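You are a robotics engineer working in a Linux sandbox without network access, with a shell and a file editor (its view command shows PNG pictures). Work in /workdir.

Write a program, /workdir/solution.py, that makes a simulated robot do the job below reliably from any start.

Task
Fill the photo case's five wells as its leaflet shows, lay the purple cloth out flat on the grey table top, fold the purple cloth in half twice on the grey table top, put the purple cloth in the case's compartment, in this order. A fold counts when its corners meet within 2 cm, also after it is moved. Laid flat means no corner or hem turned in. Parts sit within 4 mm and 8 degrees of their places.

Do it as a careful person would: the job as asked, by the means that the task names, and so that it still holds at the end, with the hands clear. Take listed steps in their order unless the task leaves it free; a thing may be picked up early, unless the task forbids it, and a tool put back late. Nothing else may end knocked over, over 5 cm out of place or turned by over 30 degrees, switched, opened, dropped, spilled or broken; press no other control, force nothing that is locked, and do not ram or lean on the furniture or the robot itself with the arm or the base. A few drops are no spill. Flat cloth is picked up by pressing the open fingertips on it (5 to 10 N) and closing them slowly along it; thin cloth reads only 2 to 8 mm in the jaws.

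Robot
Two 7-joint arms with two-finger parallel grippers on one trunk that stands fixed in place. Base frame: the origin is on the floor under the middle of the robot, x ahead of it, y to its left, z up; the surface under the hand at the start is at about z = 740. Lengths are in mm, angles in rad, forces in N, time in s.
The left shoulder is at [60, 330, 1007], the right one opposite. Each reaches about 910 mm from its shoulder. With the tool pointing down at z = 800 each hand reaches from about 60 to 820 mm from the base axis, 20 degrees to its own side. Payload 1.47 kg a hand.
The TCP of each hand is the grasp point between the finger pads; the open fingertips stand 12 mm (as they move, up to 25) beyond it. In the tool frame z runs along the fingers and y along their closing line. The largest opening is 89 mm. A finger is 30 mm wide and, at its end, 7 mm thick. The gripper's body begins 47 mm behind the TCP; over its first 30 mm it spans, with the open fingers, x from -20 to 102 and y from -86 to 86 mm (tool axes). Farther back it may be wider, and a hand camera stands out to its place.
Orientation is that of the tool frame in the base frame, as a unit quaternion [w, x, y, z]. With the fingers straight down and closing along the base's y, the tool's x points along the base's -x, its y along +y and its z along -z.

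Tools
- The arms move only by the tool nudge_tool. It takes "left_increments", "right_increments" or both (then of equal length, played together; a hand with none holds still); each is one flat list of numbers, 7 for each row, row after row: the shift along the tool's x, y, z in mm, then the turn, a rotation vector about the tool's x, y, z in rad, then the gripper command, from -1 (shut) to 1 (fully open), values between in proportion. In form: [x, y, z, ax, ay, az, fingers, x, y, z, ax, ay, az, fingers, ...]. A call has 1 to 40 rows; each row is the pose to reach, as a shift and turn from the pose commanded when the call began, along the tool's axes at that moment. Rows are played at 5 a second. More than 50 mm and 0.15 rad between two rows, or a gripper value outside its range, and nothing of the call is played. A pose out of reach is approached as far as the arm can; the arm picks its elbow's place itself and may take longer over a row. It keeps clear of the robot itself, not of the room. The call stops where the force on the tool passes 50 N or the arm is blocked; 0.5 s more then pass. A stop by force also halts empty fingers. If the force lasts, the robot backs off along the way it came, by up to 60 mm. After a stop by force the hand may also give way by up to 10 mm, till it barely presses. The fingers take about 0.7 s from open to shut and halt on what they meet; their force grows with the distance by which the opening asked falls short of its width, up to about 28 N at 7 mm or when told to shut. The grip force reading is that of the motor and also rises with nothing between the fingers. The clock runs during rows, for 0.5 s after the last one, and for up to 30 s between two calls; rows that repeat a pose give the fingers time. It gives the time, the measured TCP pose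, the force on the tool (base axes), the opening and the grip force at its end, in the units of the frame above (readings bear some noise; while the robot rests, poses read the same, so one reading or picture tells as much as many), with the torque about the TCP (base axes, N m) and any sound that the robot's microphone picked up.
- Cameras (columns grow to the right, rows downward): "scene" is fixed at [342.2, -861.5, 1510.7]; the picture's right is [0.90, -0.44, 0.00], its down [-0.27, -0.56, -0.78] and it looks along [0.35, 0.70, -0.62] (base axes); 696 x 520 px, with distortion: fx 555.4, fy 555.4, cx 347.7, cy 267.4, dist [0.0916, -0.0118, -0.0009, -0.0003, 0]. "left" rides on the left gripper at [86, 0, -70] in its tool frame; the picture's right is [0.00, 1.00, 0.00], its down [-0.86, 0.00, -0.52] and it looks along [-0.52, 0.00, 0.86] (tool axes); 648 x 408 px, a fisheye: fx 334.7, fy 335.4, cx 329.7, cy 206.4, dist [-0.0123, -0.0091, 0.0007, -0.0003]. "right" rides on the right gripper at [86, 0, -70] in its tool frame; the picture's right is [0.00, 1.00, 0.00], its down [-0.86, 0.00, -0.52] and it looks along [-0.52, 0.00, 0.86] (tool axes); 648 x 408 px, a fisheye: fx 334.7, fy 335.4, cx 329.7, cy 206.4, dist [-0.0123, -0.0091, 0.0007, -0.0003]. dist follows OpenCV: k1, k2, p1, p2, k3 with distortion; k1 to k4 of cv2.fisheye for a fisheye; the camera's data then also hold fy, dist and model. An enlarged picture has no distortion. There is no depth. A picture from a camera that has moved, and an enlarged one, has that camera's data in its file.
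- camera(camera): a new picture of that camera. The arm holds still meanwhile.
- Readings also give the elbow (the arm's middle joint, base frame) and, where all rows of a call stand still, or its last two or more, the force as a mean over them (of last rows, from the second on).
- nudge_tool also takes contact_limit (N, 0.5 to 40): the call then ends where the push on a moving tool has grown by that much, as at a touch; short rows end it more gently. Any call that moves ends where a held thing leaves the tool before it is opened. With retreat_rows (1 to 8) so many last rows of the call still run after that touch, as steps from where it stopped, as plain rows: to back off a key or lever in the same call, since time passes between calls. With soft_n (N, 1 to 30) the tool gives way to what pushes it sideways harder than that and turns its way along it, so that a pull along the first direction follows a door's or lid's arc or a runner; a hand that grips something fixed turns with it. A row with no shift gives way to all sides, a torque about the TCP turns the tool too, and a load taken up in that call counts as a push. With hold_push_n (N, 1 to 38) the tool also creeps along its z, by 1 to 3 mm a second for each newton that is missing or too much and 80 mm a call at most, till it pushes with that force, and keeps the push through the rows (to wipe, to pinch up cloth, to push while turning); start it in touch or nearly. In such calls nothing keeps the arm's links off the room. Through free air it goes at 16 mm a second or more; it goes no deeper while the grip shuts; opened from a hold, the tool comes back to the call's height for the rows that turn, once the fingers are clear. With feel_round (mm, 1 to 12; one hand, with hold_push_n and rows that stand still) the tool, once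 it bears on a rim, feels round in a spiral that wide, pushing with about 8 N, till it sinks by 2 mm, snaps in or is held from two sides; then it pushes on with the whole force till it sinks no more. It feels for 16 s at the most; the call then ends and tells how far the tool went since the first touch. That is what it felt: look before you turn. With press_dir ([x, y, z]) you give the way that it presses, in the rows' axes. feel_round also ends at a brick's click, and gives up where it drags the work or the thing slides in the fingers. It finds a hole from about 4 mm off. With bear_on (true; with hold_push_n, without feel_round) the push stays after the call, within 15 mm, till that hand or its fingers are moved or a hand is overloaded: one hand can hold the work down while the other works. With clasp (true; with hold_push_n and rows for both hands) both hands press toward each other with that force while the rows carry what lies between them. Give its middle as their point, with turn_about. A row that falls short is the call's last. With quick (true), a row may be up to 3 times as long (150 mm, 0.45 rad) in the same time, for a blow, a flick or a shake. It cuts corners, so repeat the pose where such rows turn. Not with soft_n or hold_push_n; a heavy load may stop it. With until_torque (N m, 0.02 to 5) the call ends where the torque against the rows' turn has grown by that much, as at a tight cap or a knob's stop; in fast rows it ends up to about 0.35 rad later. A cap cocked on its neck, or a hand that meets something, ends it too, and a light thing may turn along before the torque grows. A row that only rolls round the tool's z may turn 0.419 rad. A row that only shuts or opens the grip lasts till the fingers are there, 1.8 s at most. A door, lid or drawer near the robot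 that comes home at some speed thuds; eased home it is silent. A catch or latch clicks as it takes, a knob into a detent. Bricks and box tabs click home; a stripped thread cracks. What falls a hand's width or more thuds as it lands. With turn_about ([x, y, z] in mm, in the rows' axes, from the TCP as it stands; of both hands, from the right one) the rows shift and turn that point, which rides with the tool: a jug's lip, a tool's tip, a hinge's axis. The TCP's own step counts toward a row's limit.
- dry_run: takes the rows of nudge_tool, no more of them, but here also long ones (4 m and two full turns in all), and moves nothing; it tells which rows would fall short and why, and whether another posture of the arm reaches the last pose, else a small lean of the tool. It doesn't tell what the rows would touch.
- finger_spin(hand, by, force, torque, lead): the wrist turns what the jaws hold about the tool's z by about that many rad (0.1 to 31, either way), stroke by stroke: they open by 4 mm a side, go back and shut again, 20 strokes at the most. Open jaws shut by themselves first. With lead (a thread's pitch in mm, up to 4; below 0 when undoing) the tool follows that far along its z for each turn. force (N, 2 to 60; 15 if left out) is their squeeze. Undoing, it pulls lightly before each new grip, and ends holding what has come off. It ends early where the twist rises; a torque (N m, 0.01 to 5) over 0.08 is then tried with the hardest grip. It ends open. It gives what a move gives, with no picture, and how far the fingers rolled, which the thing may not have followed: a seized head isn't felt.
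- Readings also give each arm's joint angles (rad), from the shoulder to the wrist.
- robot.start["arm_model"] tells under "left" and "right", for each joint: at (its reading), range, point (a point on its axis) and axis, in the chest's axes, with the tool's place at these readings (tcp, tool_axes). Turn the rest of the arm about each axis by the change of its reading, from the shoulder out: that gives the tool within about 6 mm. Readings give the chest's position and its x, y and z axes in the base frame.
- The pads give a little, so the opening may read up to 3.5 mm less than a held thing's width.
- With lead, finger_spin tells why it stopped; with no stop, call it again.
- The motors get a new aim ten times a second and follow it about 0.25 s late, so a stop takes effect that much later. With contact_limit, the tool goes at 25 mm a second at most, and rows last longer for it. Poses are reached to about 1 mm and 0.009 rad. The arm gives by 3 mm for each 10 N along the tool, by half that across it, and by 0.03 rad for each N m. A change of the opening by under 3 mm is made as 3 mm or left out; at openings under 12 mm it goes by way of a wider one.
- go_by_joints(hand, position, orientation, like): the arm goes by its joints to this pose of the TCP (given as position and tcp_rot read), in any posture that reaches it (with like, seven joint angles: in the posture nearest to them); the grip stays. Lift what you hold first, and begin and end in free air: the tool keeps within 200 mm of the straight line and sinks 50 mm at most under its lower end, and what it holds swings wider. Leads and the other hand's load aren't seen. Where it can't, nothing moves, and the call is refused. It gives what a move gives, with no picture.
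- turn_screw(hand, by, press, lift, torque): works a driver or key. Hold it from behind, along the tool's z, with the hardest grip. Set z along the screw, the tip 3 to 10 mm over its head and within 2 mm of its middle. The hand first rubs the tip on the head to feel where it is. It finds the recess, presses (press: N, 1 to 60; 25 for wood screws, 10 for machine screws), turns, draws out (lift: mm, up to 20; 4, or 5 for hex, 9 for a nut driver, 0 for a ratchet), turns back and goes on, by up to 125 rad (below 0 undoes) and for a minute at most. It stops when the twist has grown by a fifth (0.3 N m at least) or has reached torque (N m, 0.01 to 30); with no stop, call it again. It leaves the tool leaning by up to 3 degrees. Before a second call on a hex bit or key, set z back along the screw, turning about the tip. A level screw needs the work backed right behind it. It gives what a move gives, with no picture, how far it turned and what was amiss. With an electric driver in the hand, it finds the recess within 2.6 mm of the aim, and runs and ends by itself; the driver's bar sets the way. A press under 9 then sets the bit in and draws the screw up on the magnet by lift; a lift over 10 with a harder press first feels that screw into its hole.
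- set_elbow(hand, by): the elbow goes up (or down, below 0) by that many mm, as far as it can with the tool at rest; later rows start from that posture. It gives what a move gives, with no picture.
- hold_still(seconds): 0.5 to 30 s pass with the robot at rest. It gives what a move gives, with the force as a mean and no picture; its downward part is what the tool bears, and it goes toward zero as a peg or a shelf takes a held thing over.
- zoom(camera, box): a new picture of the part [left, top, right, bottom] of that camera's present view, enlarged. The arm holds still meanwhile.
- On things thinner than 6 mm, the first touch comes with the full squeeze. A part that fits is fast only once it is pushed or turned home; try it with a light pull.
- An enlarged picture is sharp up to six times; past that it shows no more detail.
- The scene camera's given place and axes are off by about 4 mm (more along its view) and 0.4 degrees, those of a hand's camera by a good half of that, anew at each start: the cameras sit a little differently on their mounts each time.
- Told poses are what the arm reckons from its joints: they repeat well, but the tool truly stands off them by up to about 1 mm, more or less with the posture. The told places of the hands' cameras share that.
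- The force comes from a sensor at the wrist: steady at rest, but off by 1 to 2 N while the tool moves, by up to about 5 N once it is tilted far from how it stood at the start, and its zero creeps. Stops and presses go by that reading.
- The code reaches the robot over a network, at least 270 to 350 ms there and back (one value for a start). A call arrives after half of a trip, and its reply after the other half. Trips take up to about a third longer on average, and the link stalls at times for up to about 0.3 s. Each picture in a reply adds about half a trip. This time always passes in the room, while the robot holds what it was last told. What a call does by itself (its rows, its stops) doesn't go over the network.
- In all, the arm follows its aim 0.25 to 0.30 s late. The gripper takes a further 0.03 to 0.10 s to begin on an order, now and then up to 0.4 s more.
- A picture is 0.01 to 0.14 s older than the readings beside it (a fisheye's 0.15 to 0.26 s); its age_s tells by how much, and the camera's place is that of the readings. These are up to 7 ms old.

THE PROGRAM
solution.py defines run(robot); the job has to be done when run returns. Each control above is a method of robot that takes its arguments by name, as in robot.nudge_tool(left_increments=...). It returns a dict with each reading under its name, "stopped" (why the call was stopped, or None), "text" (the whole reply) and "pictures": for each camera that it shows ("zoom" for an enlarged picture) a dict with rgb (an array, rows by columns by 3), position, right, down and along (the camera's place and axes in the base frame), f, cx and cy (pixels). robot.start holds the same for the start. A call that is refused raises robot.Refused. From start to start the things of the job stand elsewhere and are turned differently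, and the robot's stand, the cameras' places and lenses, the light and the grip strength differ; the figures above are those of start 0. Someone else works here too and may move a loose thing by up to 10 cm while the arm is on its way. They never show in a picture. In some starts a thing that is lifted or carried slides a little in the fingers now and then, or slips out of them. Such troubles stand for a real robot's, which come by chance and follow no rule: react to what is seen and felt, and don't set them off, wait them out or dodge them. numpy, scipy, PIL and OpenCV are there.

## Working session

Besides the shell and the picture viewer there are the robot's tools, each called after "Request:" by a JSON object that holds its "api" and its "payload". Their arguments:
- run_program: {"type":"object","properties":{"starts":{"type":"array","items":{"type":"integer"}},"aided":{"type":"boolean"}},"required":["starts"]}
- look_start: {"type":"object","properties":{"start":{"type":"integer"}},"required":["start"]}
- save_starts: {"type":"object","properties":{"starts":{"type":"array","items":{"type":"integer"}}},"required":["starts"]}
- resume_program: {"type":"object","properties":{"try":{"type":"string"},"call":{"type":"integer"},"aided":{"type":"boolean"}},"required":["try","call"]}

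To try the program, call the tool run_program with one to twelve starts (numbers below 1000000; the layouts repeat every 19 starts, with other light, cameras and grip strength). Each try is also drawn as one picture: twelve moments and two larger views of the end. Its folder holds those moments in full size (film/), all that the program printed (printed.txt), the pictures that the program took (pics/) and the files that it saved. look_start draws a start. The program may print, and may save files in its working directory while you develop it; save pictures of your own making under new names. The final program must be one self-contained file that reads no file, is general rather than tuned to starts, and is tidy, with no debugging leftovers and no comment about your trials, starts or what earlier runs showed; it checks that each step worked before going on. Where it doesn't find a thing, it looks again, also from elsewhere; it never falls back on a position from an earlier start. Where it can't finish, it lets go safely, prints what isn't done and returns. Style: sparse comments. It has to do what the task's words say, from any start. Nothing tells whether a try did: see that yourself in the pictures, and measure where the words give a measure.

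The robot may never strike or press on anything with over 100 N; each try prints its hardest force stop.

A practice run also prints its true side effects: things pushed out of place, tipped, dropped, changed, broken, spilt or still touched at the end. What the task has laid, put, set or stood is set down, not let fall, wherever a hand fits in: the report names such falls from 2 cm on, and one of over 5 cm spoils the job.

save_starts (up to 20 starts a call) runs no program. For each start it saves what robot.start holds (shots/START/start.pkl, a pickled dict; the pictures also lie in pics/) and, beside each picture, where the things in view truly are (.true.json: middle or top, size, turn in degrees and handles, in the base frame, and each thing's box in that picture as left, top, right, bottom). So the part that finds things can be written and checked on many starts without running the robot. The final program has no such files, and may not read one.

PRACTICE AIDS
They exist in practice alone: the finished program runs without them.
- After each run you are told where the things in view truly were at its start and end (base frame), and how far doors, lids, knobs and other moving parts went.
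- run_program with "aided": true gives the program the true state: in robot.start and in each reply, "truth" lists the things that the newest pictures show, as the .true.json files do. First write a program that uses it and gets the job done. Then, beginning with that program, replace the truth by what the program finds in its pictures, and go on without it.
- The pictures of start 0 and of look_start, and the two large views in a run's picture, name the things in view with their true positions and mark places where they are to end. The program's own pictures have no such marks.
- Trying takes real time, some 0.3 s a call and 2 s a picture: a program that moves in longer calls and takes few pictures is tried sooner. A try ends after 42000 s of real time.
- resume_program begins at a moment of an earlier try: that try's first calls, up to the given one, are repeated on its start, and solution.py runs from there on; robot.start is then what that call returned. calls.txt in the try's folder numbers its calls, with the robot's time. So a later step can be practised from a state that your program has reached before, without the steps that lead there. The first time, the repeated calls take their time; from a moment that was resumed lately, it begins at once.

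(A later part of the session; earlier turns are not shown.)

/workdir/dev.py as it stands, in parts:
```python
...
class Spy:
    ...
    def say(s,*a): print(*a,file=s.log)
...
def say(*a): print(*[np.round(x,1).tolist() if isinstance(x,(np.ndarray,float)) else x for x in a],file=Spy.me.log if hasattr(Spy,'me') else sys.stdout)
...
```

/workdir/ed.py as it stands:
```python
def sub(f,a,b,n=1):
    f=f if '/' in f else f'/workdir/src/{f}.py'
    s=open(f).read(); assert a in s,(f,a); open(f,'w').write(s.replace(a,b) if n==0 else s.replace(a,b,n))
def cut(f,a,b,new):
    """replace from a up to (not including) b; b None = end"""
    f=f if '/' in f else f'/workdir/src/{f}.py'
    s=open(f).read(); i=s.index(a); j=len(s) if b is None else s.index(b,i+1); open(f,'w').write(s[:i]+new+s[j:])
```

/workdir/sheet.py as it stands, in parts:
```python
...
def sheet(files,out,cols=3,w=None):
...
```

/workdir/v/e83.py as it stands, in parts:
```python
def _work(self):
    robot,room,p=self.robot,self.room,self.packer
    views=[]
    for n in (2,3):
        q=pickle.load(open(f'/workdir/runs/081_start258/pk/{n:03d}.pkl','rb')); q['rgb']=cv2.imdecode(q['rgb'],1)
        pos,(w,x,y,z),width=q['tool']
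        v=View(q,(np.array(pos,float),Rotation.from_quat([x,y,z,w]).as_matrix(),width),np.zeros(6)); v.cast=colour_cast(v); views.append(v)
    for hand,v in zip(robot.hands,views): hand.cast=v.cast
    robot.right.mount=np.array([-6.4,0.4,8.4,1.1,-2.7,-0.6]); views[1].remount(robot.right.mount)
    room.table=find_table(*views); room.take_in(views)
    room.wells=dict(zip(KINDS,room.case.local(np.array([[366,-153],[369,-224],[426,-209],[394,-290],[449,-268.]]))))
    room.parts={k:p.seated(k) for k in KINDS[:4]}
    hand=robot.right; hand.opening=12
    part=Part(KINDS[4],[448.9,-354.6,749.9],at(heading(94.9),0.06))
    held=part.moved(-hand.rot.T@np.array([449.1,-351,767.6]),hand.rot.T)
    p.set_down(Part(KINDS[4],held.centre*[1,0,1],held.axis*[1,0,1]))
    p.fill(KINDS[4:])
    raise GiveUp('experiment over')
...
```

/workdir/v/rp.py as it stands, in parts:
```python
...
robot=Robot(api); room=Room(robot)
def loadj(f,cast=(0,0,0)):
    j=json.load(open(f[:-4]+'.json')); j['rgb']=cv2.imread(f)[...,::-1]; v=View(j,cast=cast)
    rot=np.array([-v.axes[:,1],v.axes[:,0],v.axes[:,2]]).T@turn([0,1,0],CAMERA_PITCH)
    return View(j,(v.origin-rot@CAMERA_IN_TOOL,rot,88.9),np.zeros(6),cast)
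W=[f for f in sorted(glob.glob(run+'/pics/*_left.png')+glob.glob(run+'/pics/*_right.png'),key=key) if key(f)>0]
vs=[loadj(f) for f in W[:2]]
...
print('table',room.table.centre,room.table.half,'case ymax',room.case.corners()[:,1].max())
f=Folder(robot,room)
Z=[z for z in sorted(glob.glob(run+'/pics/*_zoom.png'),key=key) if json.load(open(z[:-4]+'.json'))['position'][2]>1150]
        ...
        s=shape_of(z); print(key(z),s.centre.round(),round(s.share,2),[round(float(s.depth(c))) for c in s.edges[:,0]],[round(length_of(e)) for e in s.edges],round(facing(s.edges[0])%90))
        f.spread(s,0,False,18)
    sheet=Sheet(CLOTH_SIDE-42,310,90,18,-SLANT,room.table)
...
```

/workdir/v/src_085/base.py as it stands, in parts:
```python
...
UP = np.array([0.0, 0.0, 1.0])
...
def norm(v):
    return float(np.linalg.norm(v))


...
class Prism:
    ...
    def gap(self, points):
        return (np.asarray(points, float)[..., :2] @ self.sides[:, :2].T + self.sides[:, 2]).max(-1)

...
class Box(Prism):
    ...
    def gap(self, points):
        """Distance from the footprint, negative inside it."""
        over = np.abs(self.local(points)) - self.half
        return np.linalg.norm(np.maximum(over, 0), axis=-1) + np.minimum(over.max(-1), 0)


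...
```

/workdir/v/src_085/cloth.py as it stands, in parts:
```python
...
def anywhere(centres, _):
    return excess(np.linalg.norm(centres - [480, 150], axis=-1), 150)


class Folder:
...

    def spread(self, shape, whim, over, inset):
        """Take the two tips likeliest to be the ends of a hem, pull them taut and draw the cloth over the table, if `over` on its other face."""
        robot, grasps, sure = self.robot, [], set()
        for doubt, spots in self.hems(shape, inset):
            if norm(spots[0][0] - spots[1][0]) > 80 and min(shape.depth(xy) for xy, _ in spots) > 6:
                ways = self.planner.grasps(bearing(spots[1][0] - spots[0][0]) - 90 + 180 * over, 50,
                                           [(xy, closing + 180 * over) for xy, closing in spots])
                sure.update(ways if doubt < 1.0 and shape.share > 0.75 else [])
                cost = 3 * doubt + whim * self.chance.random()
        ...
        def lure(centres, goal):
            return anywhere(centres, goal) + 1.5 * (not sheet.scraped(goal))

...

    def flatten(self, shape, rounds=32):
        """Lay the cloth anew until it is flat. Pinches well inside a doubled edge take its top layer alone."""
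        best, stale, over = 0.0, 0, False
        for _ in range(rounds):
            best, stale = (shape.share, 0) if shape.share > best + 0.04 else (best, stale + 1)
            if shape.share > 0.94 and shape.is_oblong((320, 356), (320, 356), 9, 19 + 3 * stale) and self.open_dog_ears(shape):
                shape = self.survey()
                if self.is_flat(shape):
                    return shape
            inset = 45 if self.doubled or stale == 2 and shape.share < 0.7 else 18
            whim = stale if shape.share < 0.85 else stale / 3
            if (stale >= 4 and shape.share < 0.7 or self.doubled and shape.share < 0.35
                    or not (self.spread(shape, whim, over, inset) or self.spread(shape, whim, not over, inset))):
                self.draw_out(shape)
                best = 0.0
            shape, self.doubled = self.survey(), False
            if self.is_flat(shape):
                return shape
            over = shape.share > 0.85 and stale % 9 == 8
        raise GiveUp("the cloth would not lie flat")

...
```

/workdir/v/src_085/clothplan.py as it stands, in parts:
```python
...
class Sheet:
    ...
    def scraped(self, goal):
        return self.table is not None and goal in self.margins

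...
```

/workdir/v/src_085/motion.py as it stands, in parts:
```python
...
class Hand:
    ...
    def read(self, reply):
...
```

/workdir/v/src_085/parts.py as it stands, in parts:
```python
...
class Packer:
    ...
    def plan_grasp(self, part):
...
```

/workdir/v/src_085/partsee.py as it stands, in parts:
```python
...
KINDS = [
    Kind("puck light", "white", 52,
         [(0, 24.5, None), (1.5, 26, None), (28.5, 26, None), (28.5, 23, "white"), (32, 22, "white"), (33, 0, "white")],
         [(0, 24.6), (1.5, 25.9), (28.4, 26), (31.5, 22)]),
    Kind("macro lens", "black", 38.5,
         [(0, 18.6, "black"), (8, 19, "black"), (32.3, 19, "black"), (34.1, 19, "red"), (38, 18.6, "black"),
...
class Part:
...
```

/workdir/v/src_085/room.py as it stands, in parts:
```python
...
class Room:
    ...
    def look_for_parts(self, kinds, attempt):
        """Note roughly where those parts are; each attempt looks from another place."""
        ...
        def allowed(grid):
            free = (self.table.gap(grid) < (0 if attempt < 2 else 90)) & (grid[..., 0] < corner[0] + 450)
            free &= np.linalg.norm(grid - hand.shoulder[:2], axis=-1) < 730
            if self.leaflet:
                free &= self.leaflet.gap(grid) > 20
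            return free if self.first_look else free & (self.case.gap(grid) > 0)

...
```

```bash
cd /workdir; cat > v/p98.py <<'E'
from ed import *
sub('cloth','def spread(self, shape, whim, over, inset):','def spread(self, shape, whim, over, inset, edge_worth):')
sub('cloth','anywhere(centres, goal) + 1.5 * (not sheet.scraped(goal))','anywhere(centres, goal) + edge_worth * (not sheet.scraped(goal))')
sub('cloth','''        for _ in range(rounds):
            best, stale''','''        for count in range(rounds):
            best, stale''')
sub('cloth','''            whim = stale if shape.share < 0.85 else stale / 3
''','''            whim = stale if shape.share < 0.85 else stale / 3
            edge_worth = 1.5 if count < 2 or count % 8 == 7 else 10
''')
sub('cloth','''or not (self.spread(shape, whim, over, inset) or self.spread(shape, whim, not over, inset))):''','''or not any(self.spread(shape, whim, face, inset, edge_worth) for face in (over, not over))):''')
sub('cloth','def flatten(self, shape, rounds=32):','def flatten(self, shape, rounds=40):')
sub('room','''            free = (self.table.gap(grid) < (0 if attempt < 2 else 90)) & (grid[..., 0] < corner[0] + 450)
            free &= np.linalg.norm(grid - hand.shoulder[:2], axis=-1) < 730
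''','''            beyond, depth, reach = (0, 450, 730) if attempt < 2 else (90, 700, 800)
            free = (self.table.gap(grid) < beyond) & (grid[..., 0] < corner[0] + depth)
            free &= np.linalg.norm(grid - hand.shoulder[:2], axis=-1) < reach
''')
E
./py v/p98.py; grep -n "^FIELD" src/*.py
sed -i 's/f.spread(s,0,False,18)/f.spread(s,0,False,18,10)/; s/^f=Folder(robot,room)/f=Folder(robot,room)\nif no==262: room.table=Box([599,-10],0,*2*room.table.half); room.case=Box([464,-128],163,*CASE_SIZE,CASE_TOP)/' v/rp.py
timeout 550 ./py v/rp.py runs/085_start262 9 24 2>&1 | grep -v neat | cut -c1-150
cat > v/t24.py <<'E'
import sys; sys.argv=['','runs/085_start264']
exec(open('v/rp.py').read().split("if __name__")[0])
class R:
    def __init__(s,v): s.right=robot.right; s.hands=robot.hands; s.v=v
    def travel(s,*a): pass
    def untangle(s,*a): pass
    def look(s,*a): return s.v
room.first_look=loadj(W[2],vs[1].cast)
for k,n in enumerate((148,152,154,159,161,163,165)):
    room.robot=R(loadj(f'{run}/pics/{n}_right.png',vs[1].cast)); print(k); room.look_for_parts(KINDS[3:],k)
room.robot=robot; p=Packer(robot,room); room.parts={}
print(p.plan_grasp(Part(KINDS[3],[742,-381,758],UP)))
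print(p.plan_grasp(Part(KINDS[3],[790,-381,758],UP)))
print(p.plan_grasp(Part(KINDS[3],[830,-381,758],UP)))
E
./py v/t24.py 2>&1 | cut -c1-200; grep -n "zoom" runs/085_start262/calls.txt | sed -n 60,75p
```

```text
src/roomsee.py:91:FIELD = (np.array([120.0, -760.0]), np.array([1000.0, 640.0]))
  room [599.5, -14.0] [464.1, -131.9] 162.8 [324.0, 154.7]
table [599.5 -14. ] [398.5 460. ] case ymax 20.92865201404655
352 [539. 180.] 0.84 [-16, -4, -15, 1] [331, 339, 260, 323] 69
  way 15.6 [('r', [630.0, -2.0], -103), ('l', [693.0, 282.0], 95)] -13 -> [590.0, 260.0] 0 [[0, 0, 0, 0, 0, 0, 0], [0, -9, -9, -9, -10, -9, -9]]
368 [383. 217.] 0.85 [-14, 1, -6, -11] [303, 337, 277, 342] 84
  way 7.5 [('r', [513.0, 55.0], -89), ('l', [511.0, 352.0], 82)] 0 -> [590.0, 260.0] 0 [[0, 0, 0, 0, 0, 0, 0], [0, -9, -9, -9, -10, -9, -9]]
384 [537. 193.] 0.9 [-24, 2, -1, -6] [319, 340, 293, 340] 70
  way 7.3 [('r', [627.0, 4.0], -109), ('l', [695.0, 290.0], 81)] -13 -> [590.0, 260.0] 0 [[0, 0, 0, 0, 0, 0, 0], [0, -9, -9, -9, -10, -9, -9]]
402 [551. 200.] 0.89 [-17, -3, -9, -6] [319, 342, 289, 340] 66
  way 8.1 [('r', [631.0, 5.0], -111), ('l', [713.0, 290.0], 73)] -16 -> [590.0, 260.0] 0 [[-10, -10, -9, -9, -9, -9, 0], [0, -9, -9, -9, -10, -9, -9]]
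422 [395. 199.] 0.9 [-14, 1, -32, 1] [280, 339, 332, 342] 68
  way 28.6 [('r', [235.0, 94.0], -200), ('l', [309.0, 395.0], 155)] -14 -> [590.0, 260.0] 0 [[0, 0, 0, 0, 0, 0, 0], [0, -9, -9, -9, -10, -9, -9]]
437 [541. 161.] 0.59 [2, 5, -13, -48] [181, 279, 300, 313] 78
  way 20.3 [('r', [590.0, 33.0], -101), ('l', [680.0, 224.0], -114)] -25 -> [590.0, 260.0] 0 [[0, 0, 0, 0, 0, 0, 0, 0], [0, 9, 9, 9, 10, 10, 9, 9]]
456 [416. 225.] 0.87 [-1, -2, -6, -8] [312, 336, 287, 335] 79
  way 10.4 [('r', [509.0, 66.0], -116), ('l', [574.0, 344.0], 82)] -13 -> [590.0, 260.0] 0 [[0, 0, 0, 0, 0, 0, 0], [0, -9, -9, -9, -10, -9, -9]]
474 [524. 155.] 0.96 [-9, -12, -1, -27] [327, 344, 335, 333] 81
  way 25.6 [('r', [392.0, 277.0], 80), ('l', [698.0, 283.0], -102)] -89 -> [590.0, 260.0] 0 [[0, -10, -9, -10, -9, -9, -9, -9, -9, 0], [0, 0, 9, 10, 9
490 [392. 179.] 0.96 [-24, 1, -8, -1] [333, 321, 340, 339] 73
  way 23.6 [('r', [235.0, 72.0], -202), ('l', [294.0, 367.0], 164)] -11 -> [590.0, 260.0] 0 [[0, 0, 0, 0, 0, 0, 0], [0, -9, -9, -9, -10, -9, -9]]
506 [553. 149.] 0.6 [-10, -4, -12, -28] [211, 308, 267, 277] 78
  way 26.9 [('l', [470.0, 267.0], 237), ('r', [450.0, 34.0], -87)] -185 -> [290.0, 245.0] 165 [[0, 0, 0, 0, 0, 0, 0], [0, -9, -10, -9, -9, -9, 0]]
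522 [397. 193.] 0.79 [-12, -28, -2, -15] [322, 342, 257, 301] 74
  way 10.6 [('r', [492.0, 40.0], -120), ('l', [534.0, 321.0], 88)] -9 -> [590.0, 260.0] 0 [[0, 0, 0, 0, 0, 0, 0], [0, -9, -9, -9, -10, -9, -9]]
542 [525. 165.] 0.92 [-8, -36, -4, -30] [313, 337, 337, 331] 83
  way 27.2 [('r', [600.0, 11.0], -135), ('l', [693.0, 287.0], 87)] -18 -> [590.0, 260.0] 0 [[-10, -9, -9, -9, -9, -9, 0], [0, -9, -9, -9, -10, -9, -9]
558 [391. 227.] 0.93 [-8, -23, 1, -27] [333, 334, 312, 339] 84
  way 14.8 [('r', [218.0, 98.0], -188), ('l', [487.0, 68.0], -184)] -96 -> [590.0, 260.0] 0 [[0, 0, 0, 0, 0, 0, 0, 0, 0, 0], [0, 9, 9, 9, 9, 9, 9, 10,
573 [551. 220.] 0.96 [-24, -11, -19, 1] [342, 339, 325, 330] 55
  way 17.6 [('r', [599.0, 11.0], -123), ('l', [738.0, 271.0], 83)] -28 -> [590.0, 260.0] 0 [[0, 0, 0, 0, 0, 0, 0, 0], [0, -9, -9, -9, -9, -10, -9, -9]
596 [553. 219.] 0.97 [-26, -7, -20, 2] [339, 338, 334, 335] 57
  way 13.2 [('r', [599.0, 11.0], -124), ('l', [747.0, 247.0], 59)] -32 -> [590.0, 260.0] 0 [[0, 0, 0, 0, 0, 0, 0, 0], [0, -9, -9, -9, -9, -10, -9, -9]
[(np.float64(1.5), [590.0, 260.0], 0), (np.float64(1.6), [650.0, 150.0], 345), (np.float64(1.7), [545.0, 260.0], 0), (np.float64(2.1), [620.0, 185.0],
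[(np.float64(2.1), [290.0, 245.0], 165), (np.float64(3.0), [335.0, 235.0], 165), (np.float64(3.4), [290.0, 225.0], 180), (np.float64(4.1), [350.0, 285
leaflet [39.         97.0911615  67.52297832 74.08175135]
  room [645.5, 40.0] [555.4, -100.4] 12.6 [456.3, 100.7]
table [645.5  40. ] [398.5 460. ] case ymax 41.59451722480256
0
  spotted putty pot []
  spotted lens spray [([471.0, -341.0], 63)]
1
  spotted putty pot []
  spotted lens spray [([474.0, -344.0], 61)]
2
  spotted putty pot [([739.0, -382.0], 74)]
  spotted lens spray [([471.0, -344.0], 57)]
3
  spotted putty pot [([741.0, -378.0], 65)]
  spotted lens spray [([471.0, -343.0], 68)]
4
  spotted putty pot [([742.0, -379.0], 48)]
  spotted lens spray [([471.0, -341.0], 63)]
5
  spotted putty pot []
  spotted lens spray [([473.0, -344.0], 62)]
6
  spotted putty pot [([739.0, -382.0], 75)]
  spotted lens spray [([471.0, -344.0], 51)]
Traceback (most recent call last):
  File "/workdir/v/t24.py", line 12, in <module>
    print(p.plan_grasp(Part(KINDS[3],[742,-381,758],UP)))
          ~~~~~~~~~~~~^^^^^^^^^^^^^^^^^^^^^^^^^^^^^^^^^^
  File "parts.py", line 141, in plan_grasp
  File "parts.py", line 114, in grips_across
  File "parts.py", line 54, in seated
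    for t in json.load(open(f'/workdir/shots/{x.no%19}/pics/000_{c}.true.json'))['things']: T[t['name']]=t
                     ^^^^^^^^^^^^^^^^^^^^
  File "room.py", line 88, in well
KeyError: <dev.Kind object at 0x7f151b7a3360>
332:332 913.7 s zoom
349:349 966.5 s zoom
367:367 1027.2 s zoom
382:382 1076.1 s zoom
400:400 1132.6 s zoom
417:417 1188.7 s zoom
432:432 1239.8 s zoom
447:447 1288.3 s zoom
463:463 1335.6 s zoom
482:482 1390.5 s zoom
497:497 1433.8 s zoom
512:512 1486.5 s zoom
534:534 1536.8 s zoom
553:553 1594.2 s zoom
575:575 1650.3 s zoom
593:593 1708.0 s zoom
```

```bash
cd /workdir && ls v | tail -30 && diff -r src v/src_085 ; cat build.py; wc -l solution.py
```

```text
stowt.py
t.py
t1.py
t10.py
t11.py
t12.py
t13.py
t14.py
t2.py
t20.py
t21.py
t22.py
t23.py
t24.py
tips.npy
tr_exp.py
x_63.py
x_64.py
x_65.py
x_66.py
x_71.py
x_bite.py
x_cloth.py
x_drop.py
x_flip.py
x_log.py
x_loop.py
x_ta.py
xy.pkl
zs.sh
diff -r src/cloth.py v/src_085/cloth.py
282c282
<     def spread(self, shape, whim, over, inset, edge_worth):
---
>     def spread(self, shape, whim, over, inset):
296c296
<             return anywhere(centres, goal) + edge_worth * (not sheet.scraped(goal))
---
>             return anywhere(centres, goal) + 1.5 * (not sheet.scraped(goal))
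348c348
<     def flatten(self, shape, rounds=40):
---
>     def flatten(self, shape, rounds=32):
351c351
<         for count in range(rounds):
---
>         for _ in range(rounds):
359d358
<             edge_worth = 1.5 if count < 2 or count % 8 == 7 else 10
361c360
<                     or not any(self.spread(shape, whim, face, inset, edge_worth) for face in (over, not over))):
---
>                     or not (self.spread(shape, whim, over, inset) or self.spread(shape, whim, not over, inset))):
diff -r src/room.py v/src_085/room.py
106,108c106,107
<             beyond, depth, reach = (0, 450, 730) if attempt < 2 else (90, 700, 800)
<             free = (self.table.gap(grid) < beyond) & (grid[..., 0] < corner[0] + depth)
<             free &= np.linalg.norm(grid - hand.shoulder[:2], axis=-1) < reach
---
>             free = (self.table.gap(grid) < (0 if attempt < 2 else 90)) & (grid[..., 0] < corner[0] + 450)
>             free &= np.linalg.norm(grid - hand.shoulder[:2], axis=-1) < 730
"""build.py [dev]: dev = thin loader of a frozen copy with logging; else the final file"""
import sys,re,time
src=''.join(open(f'/workdir/src/{f}.py').read() for f in open('/workdir/src/ORDER').read().split())
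if sys.argv[1:]:
    spy=open('/workdir/dev.py').read(); spy=spy[spy.index('class Spy'):]
    out=src+'\nimport sys,time,pickle,os,json\n'+spy
    for f in sys.argv[2:]: out+=open(f).read()
else:
    lines=[l for l in src.split('\n') if not re.match(r'\s*(say\(|Spy\.me)',l) and not l.endswith('# dev')]
    out='\n'.join(lines)
compile(out,'solution.py','exec'); open('/workdir/solution.py','w').write(out); print(len(out.split('\n')),'lines')
2429 solution.py
```

```bash
cd /workdir && sed -n 270,400p src/cloth.py; cat v/t24.py
```

```text
            again = [thick for tip in pair for xy, thick in self.last_held if norm(tip.xy - xy) < 60]
            doubt = 0.3 * len(again) + 0.8 * sum(again) + 1.5 * (len(again) > 1 and shape.share < 0.9)
            shortness = (CLOTH_SIDE - 10 - length) / (55 - 30 * ramp(shape.share, 0.7, 0.85))
            spots = [self.corner_spot(first, 1, inset), self.corner_spot(second, 0, inset)]
            yield (doubt + max((length - CLOTH_SIDE - 8) / 10, shortness, 0) + 0.35 * (first.flaw + second.flaw)
                   + min(shape.bulge(*pair) / 12, 5) + 1.8 * sum(shape.roughness(xy) for xy, _ in spots)), spots
            if shape.share < 0.3 and not (first.notch or second.notch):
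                # In a heap the folds make smooth outlines, and a gathered hem a frilly one.
                arc = shape.between(*pair)
                yield (doubt + 3.5 - frills[arc].mean() / 6 + abs(2 * len(arc) - 0.58 * CLOTH_SIDE) / 70 + (first.angle + second.angle) / 100
                       + shape.bulge(*pair) / 80), [(tip.inside, facing([first.xy, second.xy])) for tip in pair]

    def spread(self, shape, whim, over, inset, edge_worth):
        """Take the two tips likeliest to be the ends of a hem, pull them taut and draw the cloth over the table, if `over` on its other face."""
        robot, grasps, sure = self.robot, [], set()
        for doubt, spots in self.hems(shape, inset):
            if norm(spots[0][0] - spots[1][0]) > 80 and min(shape.depth(xy) for xy, _ in spots) > 6:
                ways = self.planner.grasps(bearing(spots[1][0] - spots[0][0]) - 90 + 180 * over, 50,
                                           [(xy, closing + 180 * over) for xy, closing in spots])
                sure.update(ways if doubt < 1.0 and shape.share > 0.75 else [])
                cost = 3 * doubt + whim * self.chance.random()
                grasps += [(cost, grasp) for grasp in ways]
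        sheet = Sheet(CLOTH_SIDE - 42, 328 - inset, 90, 18, SLANT if over else -SLANT, self.room.table)
        faults = [bearing(xy - shape.centre) for xy in shape.edges[:, 0] if shape.share > 0.8 and shape.depth(xy) < -14]

        def lure(centres, goal):
            return anywhere(centres, goal) + edge_worth * (not sheet.scraped(goal))

        def outlook(grasp, goal):
            """The table's edge opens tucked corners that trail; others had best end on the near side, to trail next time."""
            return sum(3 + 3 * ramp(abs(wrap(fault + goal - grasp.ahead)), 110, 45) for fault in faults
                       if not (sheet.scraped(goal) and abs(wrap(fault - grasp.ahead)) > 90)) / max(len(faults), 1) ** 0.5

        def frames(grasp, end, goal):
            middle, span = grasp.middle + (60 if over else -60) * heading(grasp.ahead), grasp.span - 6
            return [grasp.start, grasp.frame(middle, grasp.ahead, 140, span),
                    *sheet.carry(grasp, middle, grasp.ahead, end, goal, span), *sheet.lay(grasp, end, goal)]

        way = self.planner.best_way(sorted(grasps, key=lambda item: item[0])[:120], sheet, lure, frames, outlook=outlook)
        if way is None:
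            return False
        say("  neat", "OVER" if over else "same" if inset < 30 else "deep", way[2], [c for c, g in grasps if g is way[0]], min(c for c, g in grasps))
        grasp, end, self.ahead, route = way
        if not self.pinch(grasp, route):
            return True
        self.room.cloth = end - sheet.hang / 2 * heading(self.ahead)
        if self.carry(route, 1, -4) and grasp not in sure:
            apart = at(heading(self.ahead + 90), 0) * (470 - grasp.span) / 2
            robot.follow({hand: [(hand.pos + side * apart, None, None)] for hand, side in zip(grasp.hands, grasp.sides)},
                         speed=20, settle=0, contact_limit=3)
            span = norm(robot.left.fingertips() - robot.right.fingertips()) - 4
            say("  span", span, [hand.width for hand in route])
            Spy.me.cloth()
            if all(map(holds_cloth, route)):
                better = self.way_down(grasp.hands, Sheet(span, sheet.hang - 65 * ramp(span - sheet.span, 40, 130), 90, 18, sheet.slant, sheet.table), lure)
                if better or span < sheet.span:
                    self.lay(better, 0, 50) if better else self.put_down()
                    return True
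        self.lay(route, -4, 50)
        return True

    def draw_out(self, shape):
        """Take the cloth anywhere with one hand and lay it where there is room."""
        spots = lattice(shape.centre - 200, shape.centre + 200, 20).reshape(-1, 2)
        for xy in self.chance.permutation(spots[shape.depth(spots) > 25]):
            ahead = self.chance.uniform(0, 360)
            for grasp in self.planner.grasps(ahead, 44, [(xy, ahead)]):
                steered = self.planner.steer(grasp, [grasp.start, grasp.frame(xy, ahead, 300)])
                if steered:
                    if self.pinch(grasp, steered[1]):
                        self.carry(steered[1], 1, 2)
                        self.put_down()
                    return
        raise GiveUp("the cloth cannot be reached")

    def is_flat(self, shape):
        return shape.share > 0.965 and shape.is_oblong((326, 353), (326, 353), 7, 11) and self.room.case.gap(shape.outline).min() > -3

    def flatten(self, shape, rounds=40):
        """Lay the cloth anew until it is flat. Pinches well inside a doubled edge take its top layer alone."""
        best, stale, over = 0.0, 0, False
        for count in range(rounds):
            best, stale = (shape.share, 0) if shape.share > best + 0.04 else (best, stale + 1)
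            if shape.share > 0.94 and shape.is_oblong((320, 356), (320, 356), 9, 19 + 3 * stale) and self.open_dog_ears(shape):
                shape = self.survey()
                if self.is_flat(shape):
                    return shape
            inset = 45 if self.doubled or stale == 2 and shape.share < 0.7 else 18
            whim = stale if shape.share < 0.85 else stale / 3
            edge_worth = 1.5 if count < 2 or count % 8 == 7 else 10
            if (stale >= 4 and shape.share < 0.7 or self.doubled and shape.share < 0.35
                    or not any(self.spread(shape, whim, face, inset, edge_worth) for face in (over, not over))):
                self.draw_out(shape)
                best = 0.0
            shape, self.doubled = self.survey(), False
            if self.is_flat(shape):
                return shape
            over = shape.share > 0.85 and stale % 9 == 8
        raise GiveUp("the cloth would not lie flat")

    def stroke(self, first, last, closings, opening, swing=0):
        """The easiest grasp and route by which one hand goes from one point on the cloth to another, or None."""
        ways = [(*steered, grasp) for closing in closings for grasp in self.planner.grasps(closing, opening, [(first, closing)])
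                if (steered := self.planner.steer(grasp, [grasp.start, grasp.frame(last, closing + swing, self.room.ground(last) - TABLE_Z)]))]
        return min(ways, key=lambda way: way[0])[:0:-1] if ways else None

    def stretch(self, shape, ends, length, inset, force):
        """Press on the cloth near two points of its outline and slide them that far apart; False if the arms cannot."""
        along = unit(ends[1] - ends[0])
        ways = [(*steered, grasp) for closing in (bearing(along), bearing(along) + 90)
                for grasp in self.planner.grasps(bearing(along) - 90, 20, [(ends[0] + inset * along, closing), (ends[1] - inset * along, closing)])
                if (steered := self.planner.steer(grasp, [grasp.start]))]
        if ways:
            _, route, grasp = min(ways, key=lambda way: way[0])
            if self.touch(grasp, route, shape):
                stroke = at(along, 0) * (length - length_of(ends)) / 2
                self.robot.play({hand: [(hand.pos + side * share * stroke, hand.rot, 20) for share in ramp(np.arange(10), 1, 8)]
                                 for hand, side in zip(grasp.hands, grasp.sides)}, hold_push_n=force)
                Spy.me.cloth()
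                self.release(grasp.hands, 20)
        return bool(ways)

    def square_up(self, shape):
        """Where the weave is askew, stroke the cloth outward along its shorter diagonal; True if that was tried."""
        short, long = sorted((shape.edges[::2, 0], shape.edges[1::2, 0]), key=length_of)
        say("  diagonals", length_of(short), length_of(long))
        return length_of(long) - length_of(short) > 7 and self.stretch(shape, short, STROKED_DIAGONAL, 45, PINCH_FORCE)

    def press_corners(self, shape):
        """Flatten the corners; a curled or arched one would turn under in the fold."""
        for corner in shape.edges[:, 0]:
import sys; sys.argv=['','runs/085_start264']
exec(open('v/rp.py').read().split("if __name__")[0])
class R:
    def __init__(s,v): s.right=robot.right; s.hands=robot.hands; s.v=v
    def travel(s,*a): pass
    def untangle(s,*a): pass
    def look(s,*a): return s.v
room.first_look=loadj(W[2],vs[1].cast)
for k,n in enumerate((148,152,154,159,161,163,165)):
    room.robot=R(loadj(f'{run}/pics/{n}_right.png',vs[1].cast)); print(k); room.look_for_parts(KINDS[3:],k)
room.robot=robot; p=Packer(robot,room); room.parts={}
print(p.plan_grasp(Part(KINDS[3],[742,-381,758],UP)))
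print(p.plan_grasp(Part(KINDS[3],[790,-381,758],UP)))
print(p.plan_grasp(Part(KINDS[3],[830,-381,758],UP)))
```

```bash
cd /workdir && sed -n 85,150p src/room.py
```

```text
        return seen > 0.8

    def well(self, kind):
        return self.case.point(self.wells[kind])

    def ground(self, xy):
        if self.case.gap(xy) < 0:
            return CASE_FLOOR if self.compartment().gap(xy) < 0 else CASE_TOP
        return BOARD_TOP if self.board and self.board.gap(xy) < 0 else TABLE_Z

    def look_for_parts(self, kinds, attempt):
        """Note roughly where those parts are; each attempt looks from another place."""
        robot, hand = self.robot, self.robot.right
        corner = self.table.centre - self.table.half
        shift, yaw = (((240, 220), 270), ((240, 260), 180), ((200, 180), 90), ((300, 420), 270))[attempt % 4]
        robot.travel(hand, *hand.vantage(at(corner + shift, TABLE_Z), 480, yaw, -15, 20), MAX_OPENING)
        robot.untangle(hand)
        view = robot.look(hand)
        self.parts = {kind: part for kind, part in self.parts.items() if kind not in kinds}

        def allowed(grid):
            beyond, depth, reach = (0, 450, 730) if attempt < 2 else (90, 700, 800)
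            free = (self.table.gap(grid) < beyond) & (grid[..., 0] < corner[0] + depth)
            free &= np.linalg.norm(grid - hand.shoulder[:2], axis=-1) < reach
            if self.leaflet:
                free &= self.leaflet.gap(grid) > 20
            return free if self.first_look else free & (self.case.gap(grid) > 0)

        self.sightings = spot_parts(view, None if attempt % 4 else self.first_look, kinds, allowed, self.ground)
        self.first_look = self.first_look or view
        self.parts.update({kind: leads[0] for kind in kinds if (leads := self.leads(kind))})
        for kind in kinds: say("  spotted", kind.name, [(p.centre[:2].round().tolist(), round(p.score * 100)) for p in self.leads(kind)])  # dev

    def leads(self, kind):
        """The sightings of that kind, the most promising first."""
        def promise(part):
            def here(others):
                return [other for other in others if norm((other.centre - part.centre)[:2]) < 24]

            rival = any(other.score > part.score for other in here(self.sightings))
            refuted = sum(other.kind is kind for other in here(self.false_leads))
            return part.score - 0.15 * rival - 0.25 * refuted - 0.3 * (self.foam().gap(part.centre) < 10)

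        return sorted((part for part in self.sightings if part.kind is kind), key=promise, reverse=True)

    def furniture(self):
        return [thing for thing in (self.case, self.board, self.leaflet) if thing]

    def obstacles(self):
        case = self.case
        walls = [Box(case.point(middle), case.yaw, *size, CASE_TOP) for middle, size in CASE_BLOCKS]
        neighbour = Box(self.table.centre - [0, TABLE_SIZE[1] + 10], 0, *TABLE_SIZE, TABLE_Z + 70)
        stand = [Box(hand.shoulder, 0, 150, 150, hand.shoulder[2] + 80) for hand in self.robot.hands]
        return walls + self.furniture()[1:] + stand + [neighbour, Box([0, 0], 0, 380, 940, TABLE_Z + 20)]

    def clearance(self, hand, position, rot, opening, skip=None):
        """How far the gripper and the wrist stay from what stands on the table, and from its top but for the fingertips."""
        things = self.obstacles() + [part for kind, part in self.parts.items() if kind is not skip]
        local = gripper_points(round(opening))
        points = np.vstack([position + local @ rot.T, hand.shoulder + Posture(hand, position, rot).wrist])
        height = points[:, 2] - TABLE_Z + np.r_[np.where(local[:, 2] > -20, 12, 0), 0]
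        gaps = np.min([height] + [thing.distance(points) for thing in things], axis=0)
        return float(min(gaps[:-1].min(), gaps[-1] - 75))
```

```bash
cd /workdir && grep -n "wells" src/*.py | head; python3 build.py && cp solution.py v/final_086.py && grep -c "say(\|Spy\|# dev" solution.py; python3 - <<'E'
import re
s=open('/workdir/v/t24.py').read()
s=s.replace("room.robot=robot; p=","room.wells={k:np.array([0.,0.]) for k in KINDS}\nroom.robot=robot; p=")
s=s[:s.index("for k,n in")]+s[s.index("room.wells="):]
open('/workdir/v/t25.py','w').write(s)
E
timeout 100 ./py v/t25.py 2>&1 | tail -20 | cut -c1-300
```

```text
src/main.py:5:STEPS = ["fill the wells", "lay the cloth flat", "fold the cloth", "fold the cloth again", "put the cloth in the compartment"]
src/main.py:16:    def uncover_wells(self):
src/main.py:20:            if room.measure_wells(yaw):
src/main.py:26:        raise GiveUp("the wells were not found")
src/main.py:72:        self.uncover_wells()
src/main.py:106:        print("Done: the wells are filled and the cloth lies folded in the compartment.")
src/parts.py:3:# ---------------------------------------------------------------- filling the wells
src/parts.py:74:        """Those of the kinds that are not seen in their wells, neither in two pictures of all wells nor from close by."""
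src/parts.py:250:            room.wells[kind] = room.case.local(xy)
src/parts.py:280:        raise GiveUp("the parts do not stay in their wells")
2432 lines
0
  room [645.5, 40.0] [555.4, -100.4] 12.6 [456.3, 100.7]
table [645.5  40. ] [398.5 460. ] case ymax 41.59451722480256
(array([ 742.        , -381.        ,  781.78330775]), array([[-0.25881905,  0.96592583,  0.        ],
       [ 0.96592583,  0.25881905,  0.        ],
       [ 0.        ,  0.        , -1.        ]]), 22.346617485845513, 51.7)
(array([ 785.46433989, -376.46433989,  784.68883701]), array([[ 0.6830127 , -0.70710678,  0.1830127 ],
       [-0.6830127 , -0.70710678, -0.1830127 ],
       [ 0.25881905,  0.        , -0.96592583]]), 12.808839374669812, 51.7)
(array([ 823.80417306, -379.33983318,  784.68883701]), array([[ 0.9330127 , -0.25881905,  0.25      ],
       [-0.25      , -0.96592583, -0.0669873 ],
       [ 0.25881905,  0.        , -0.96592583]]), 2.75285086574803, 51.7)
```

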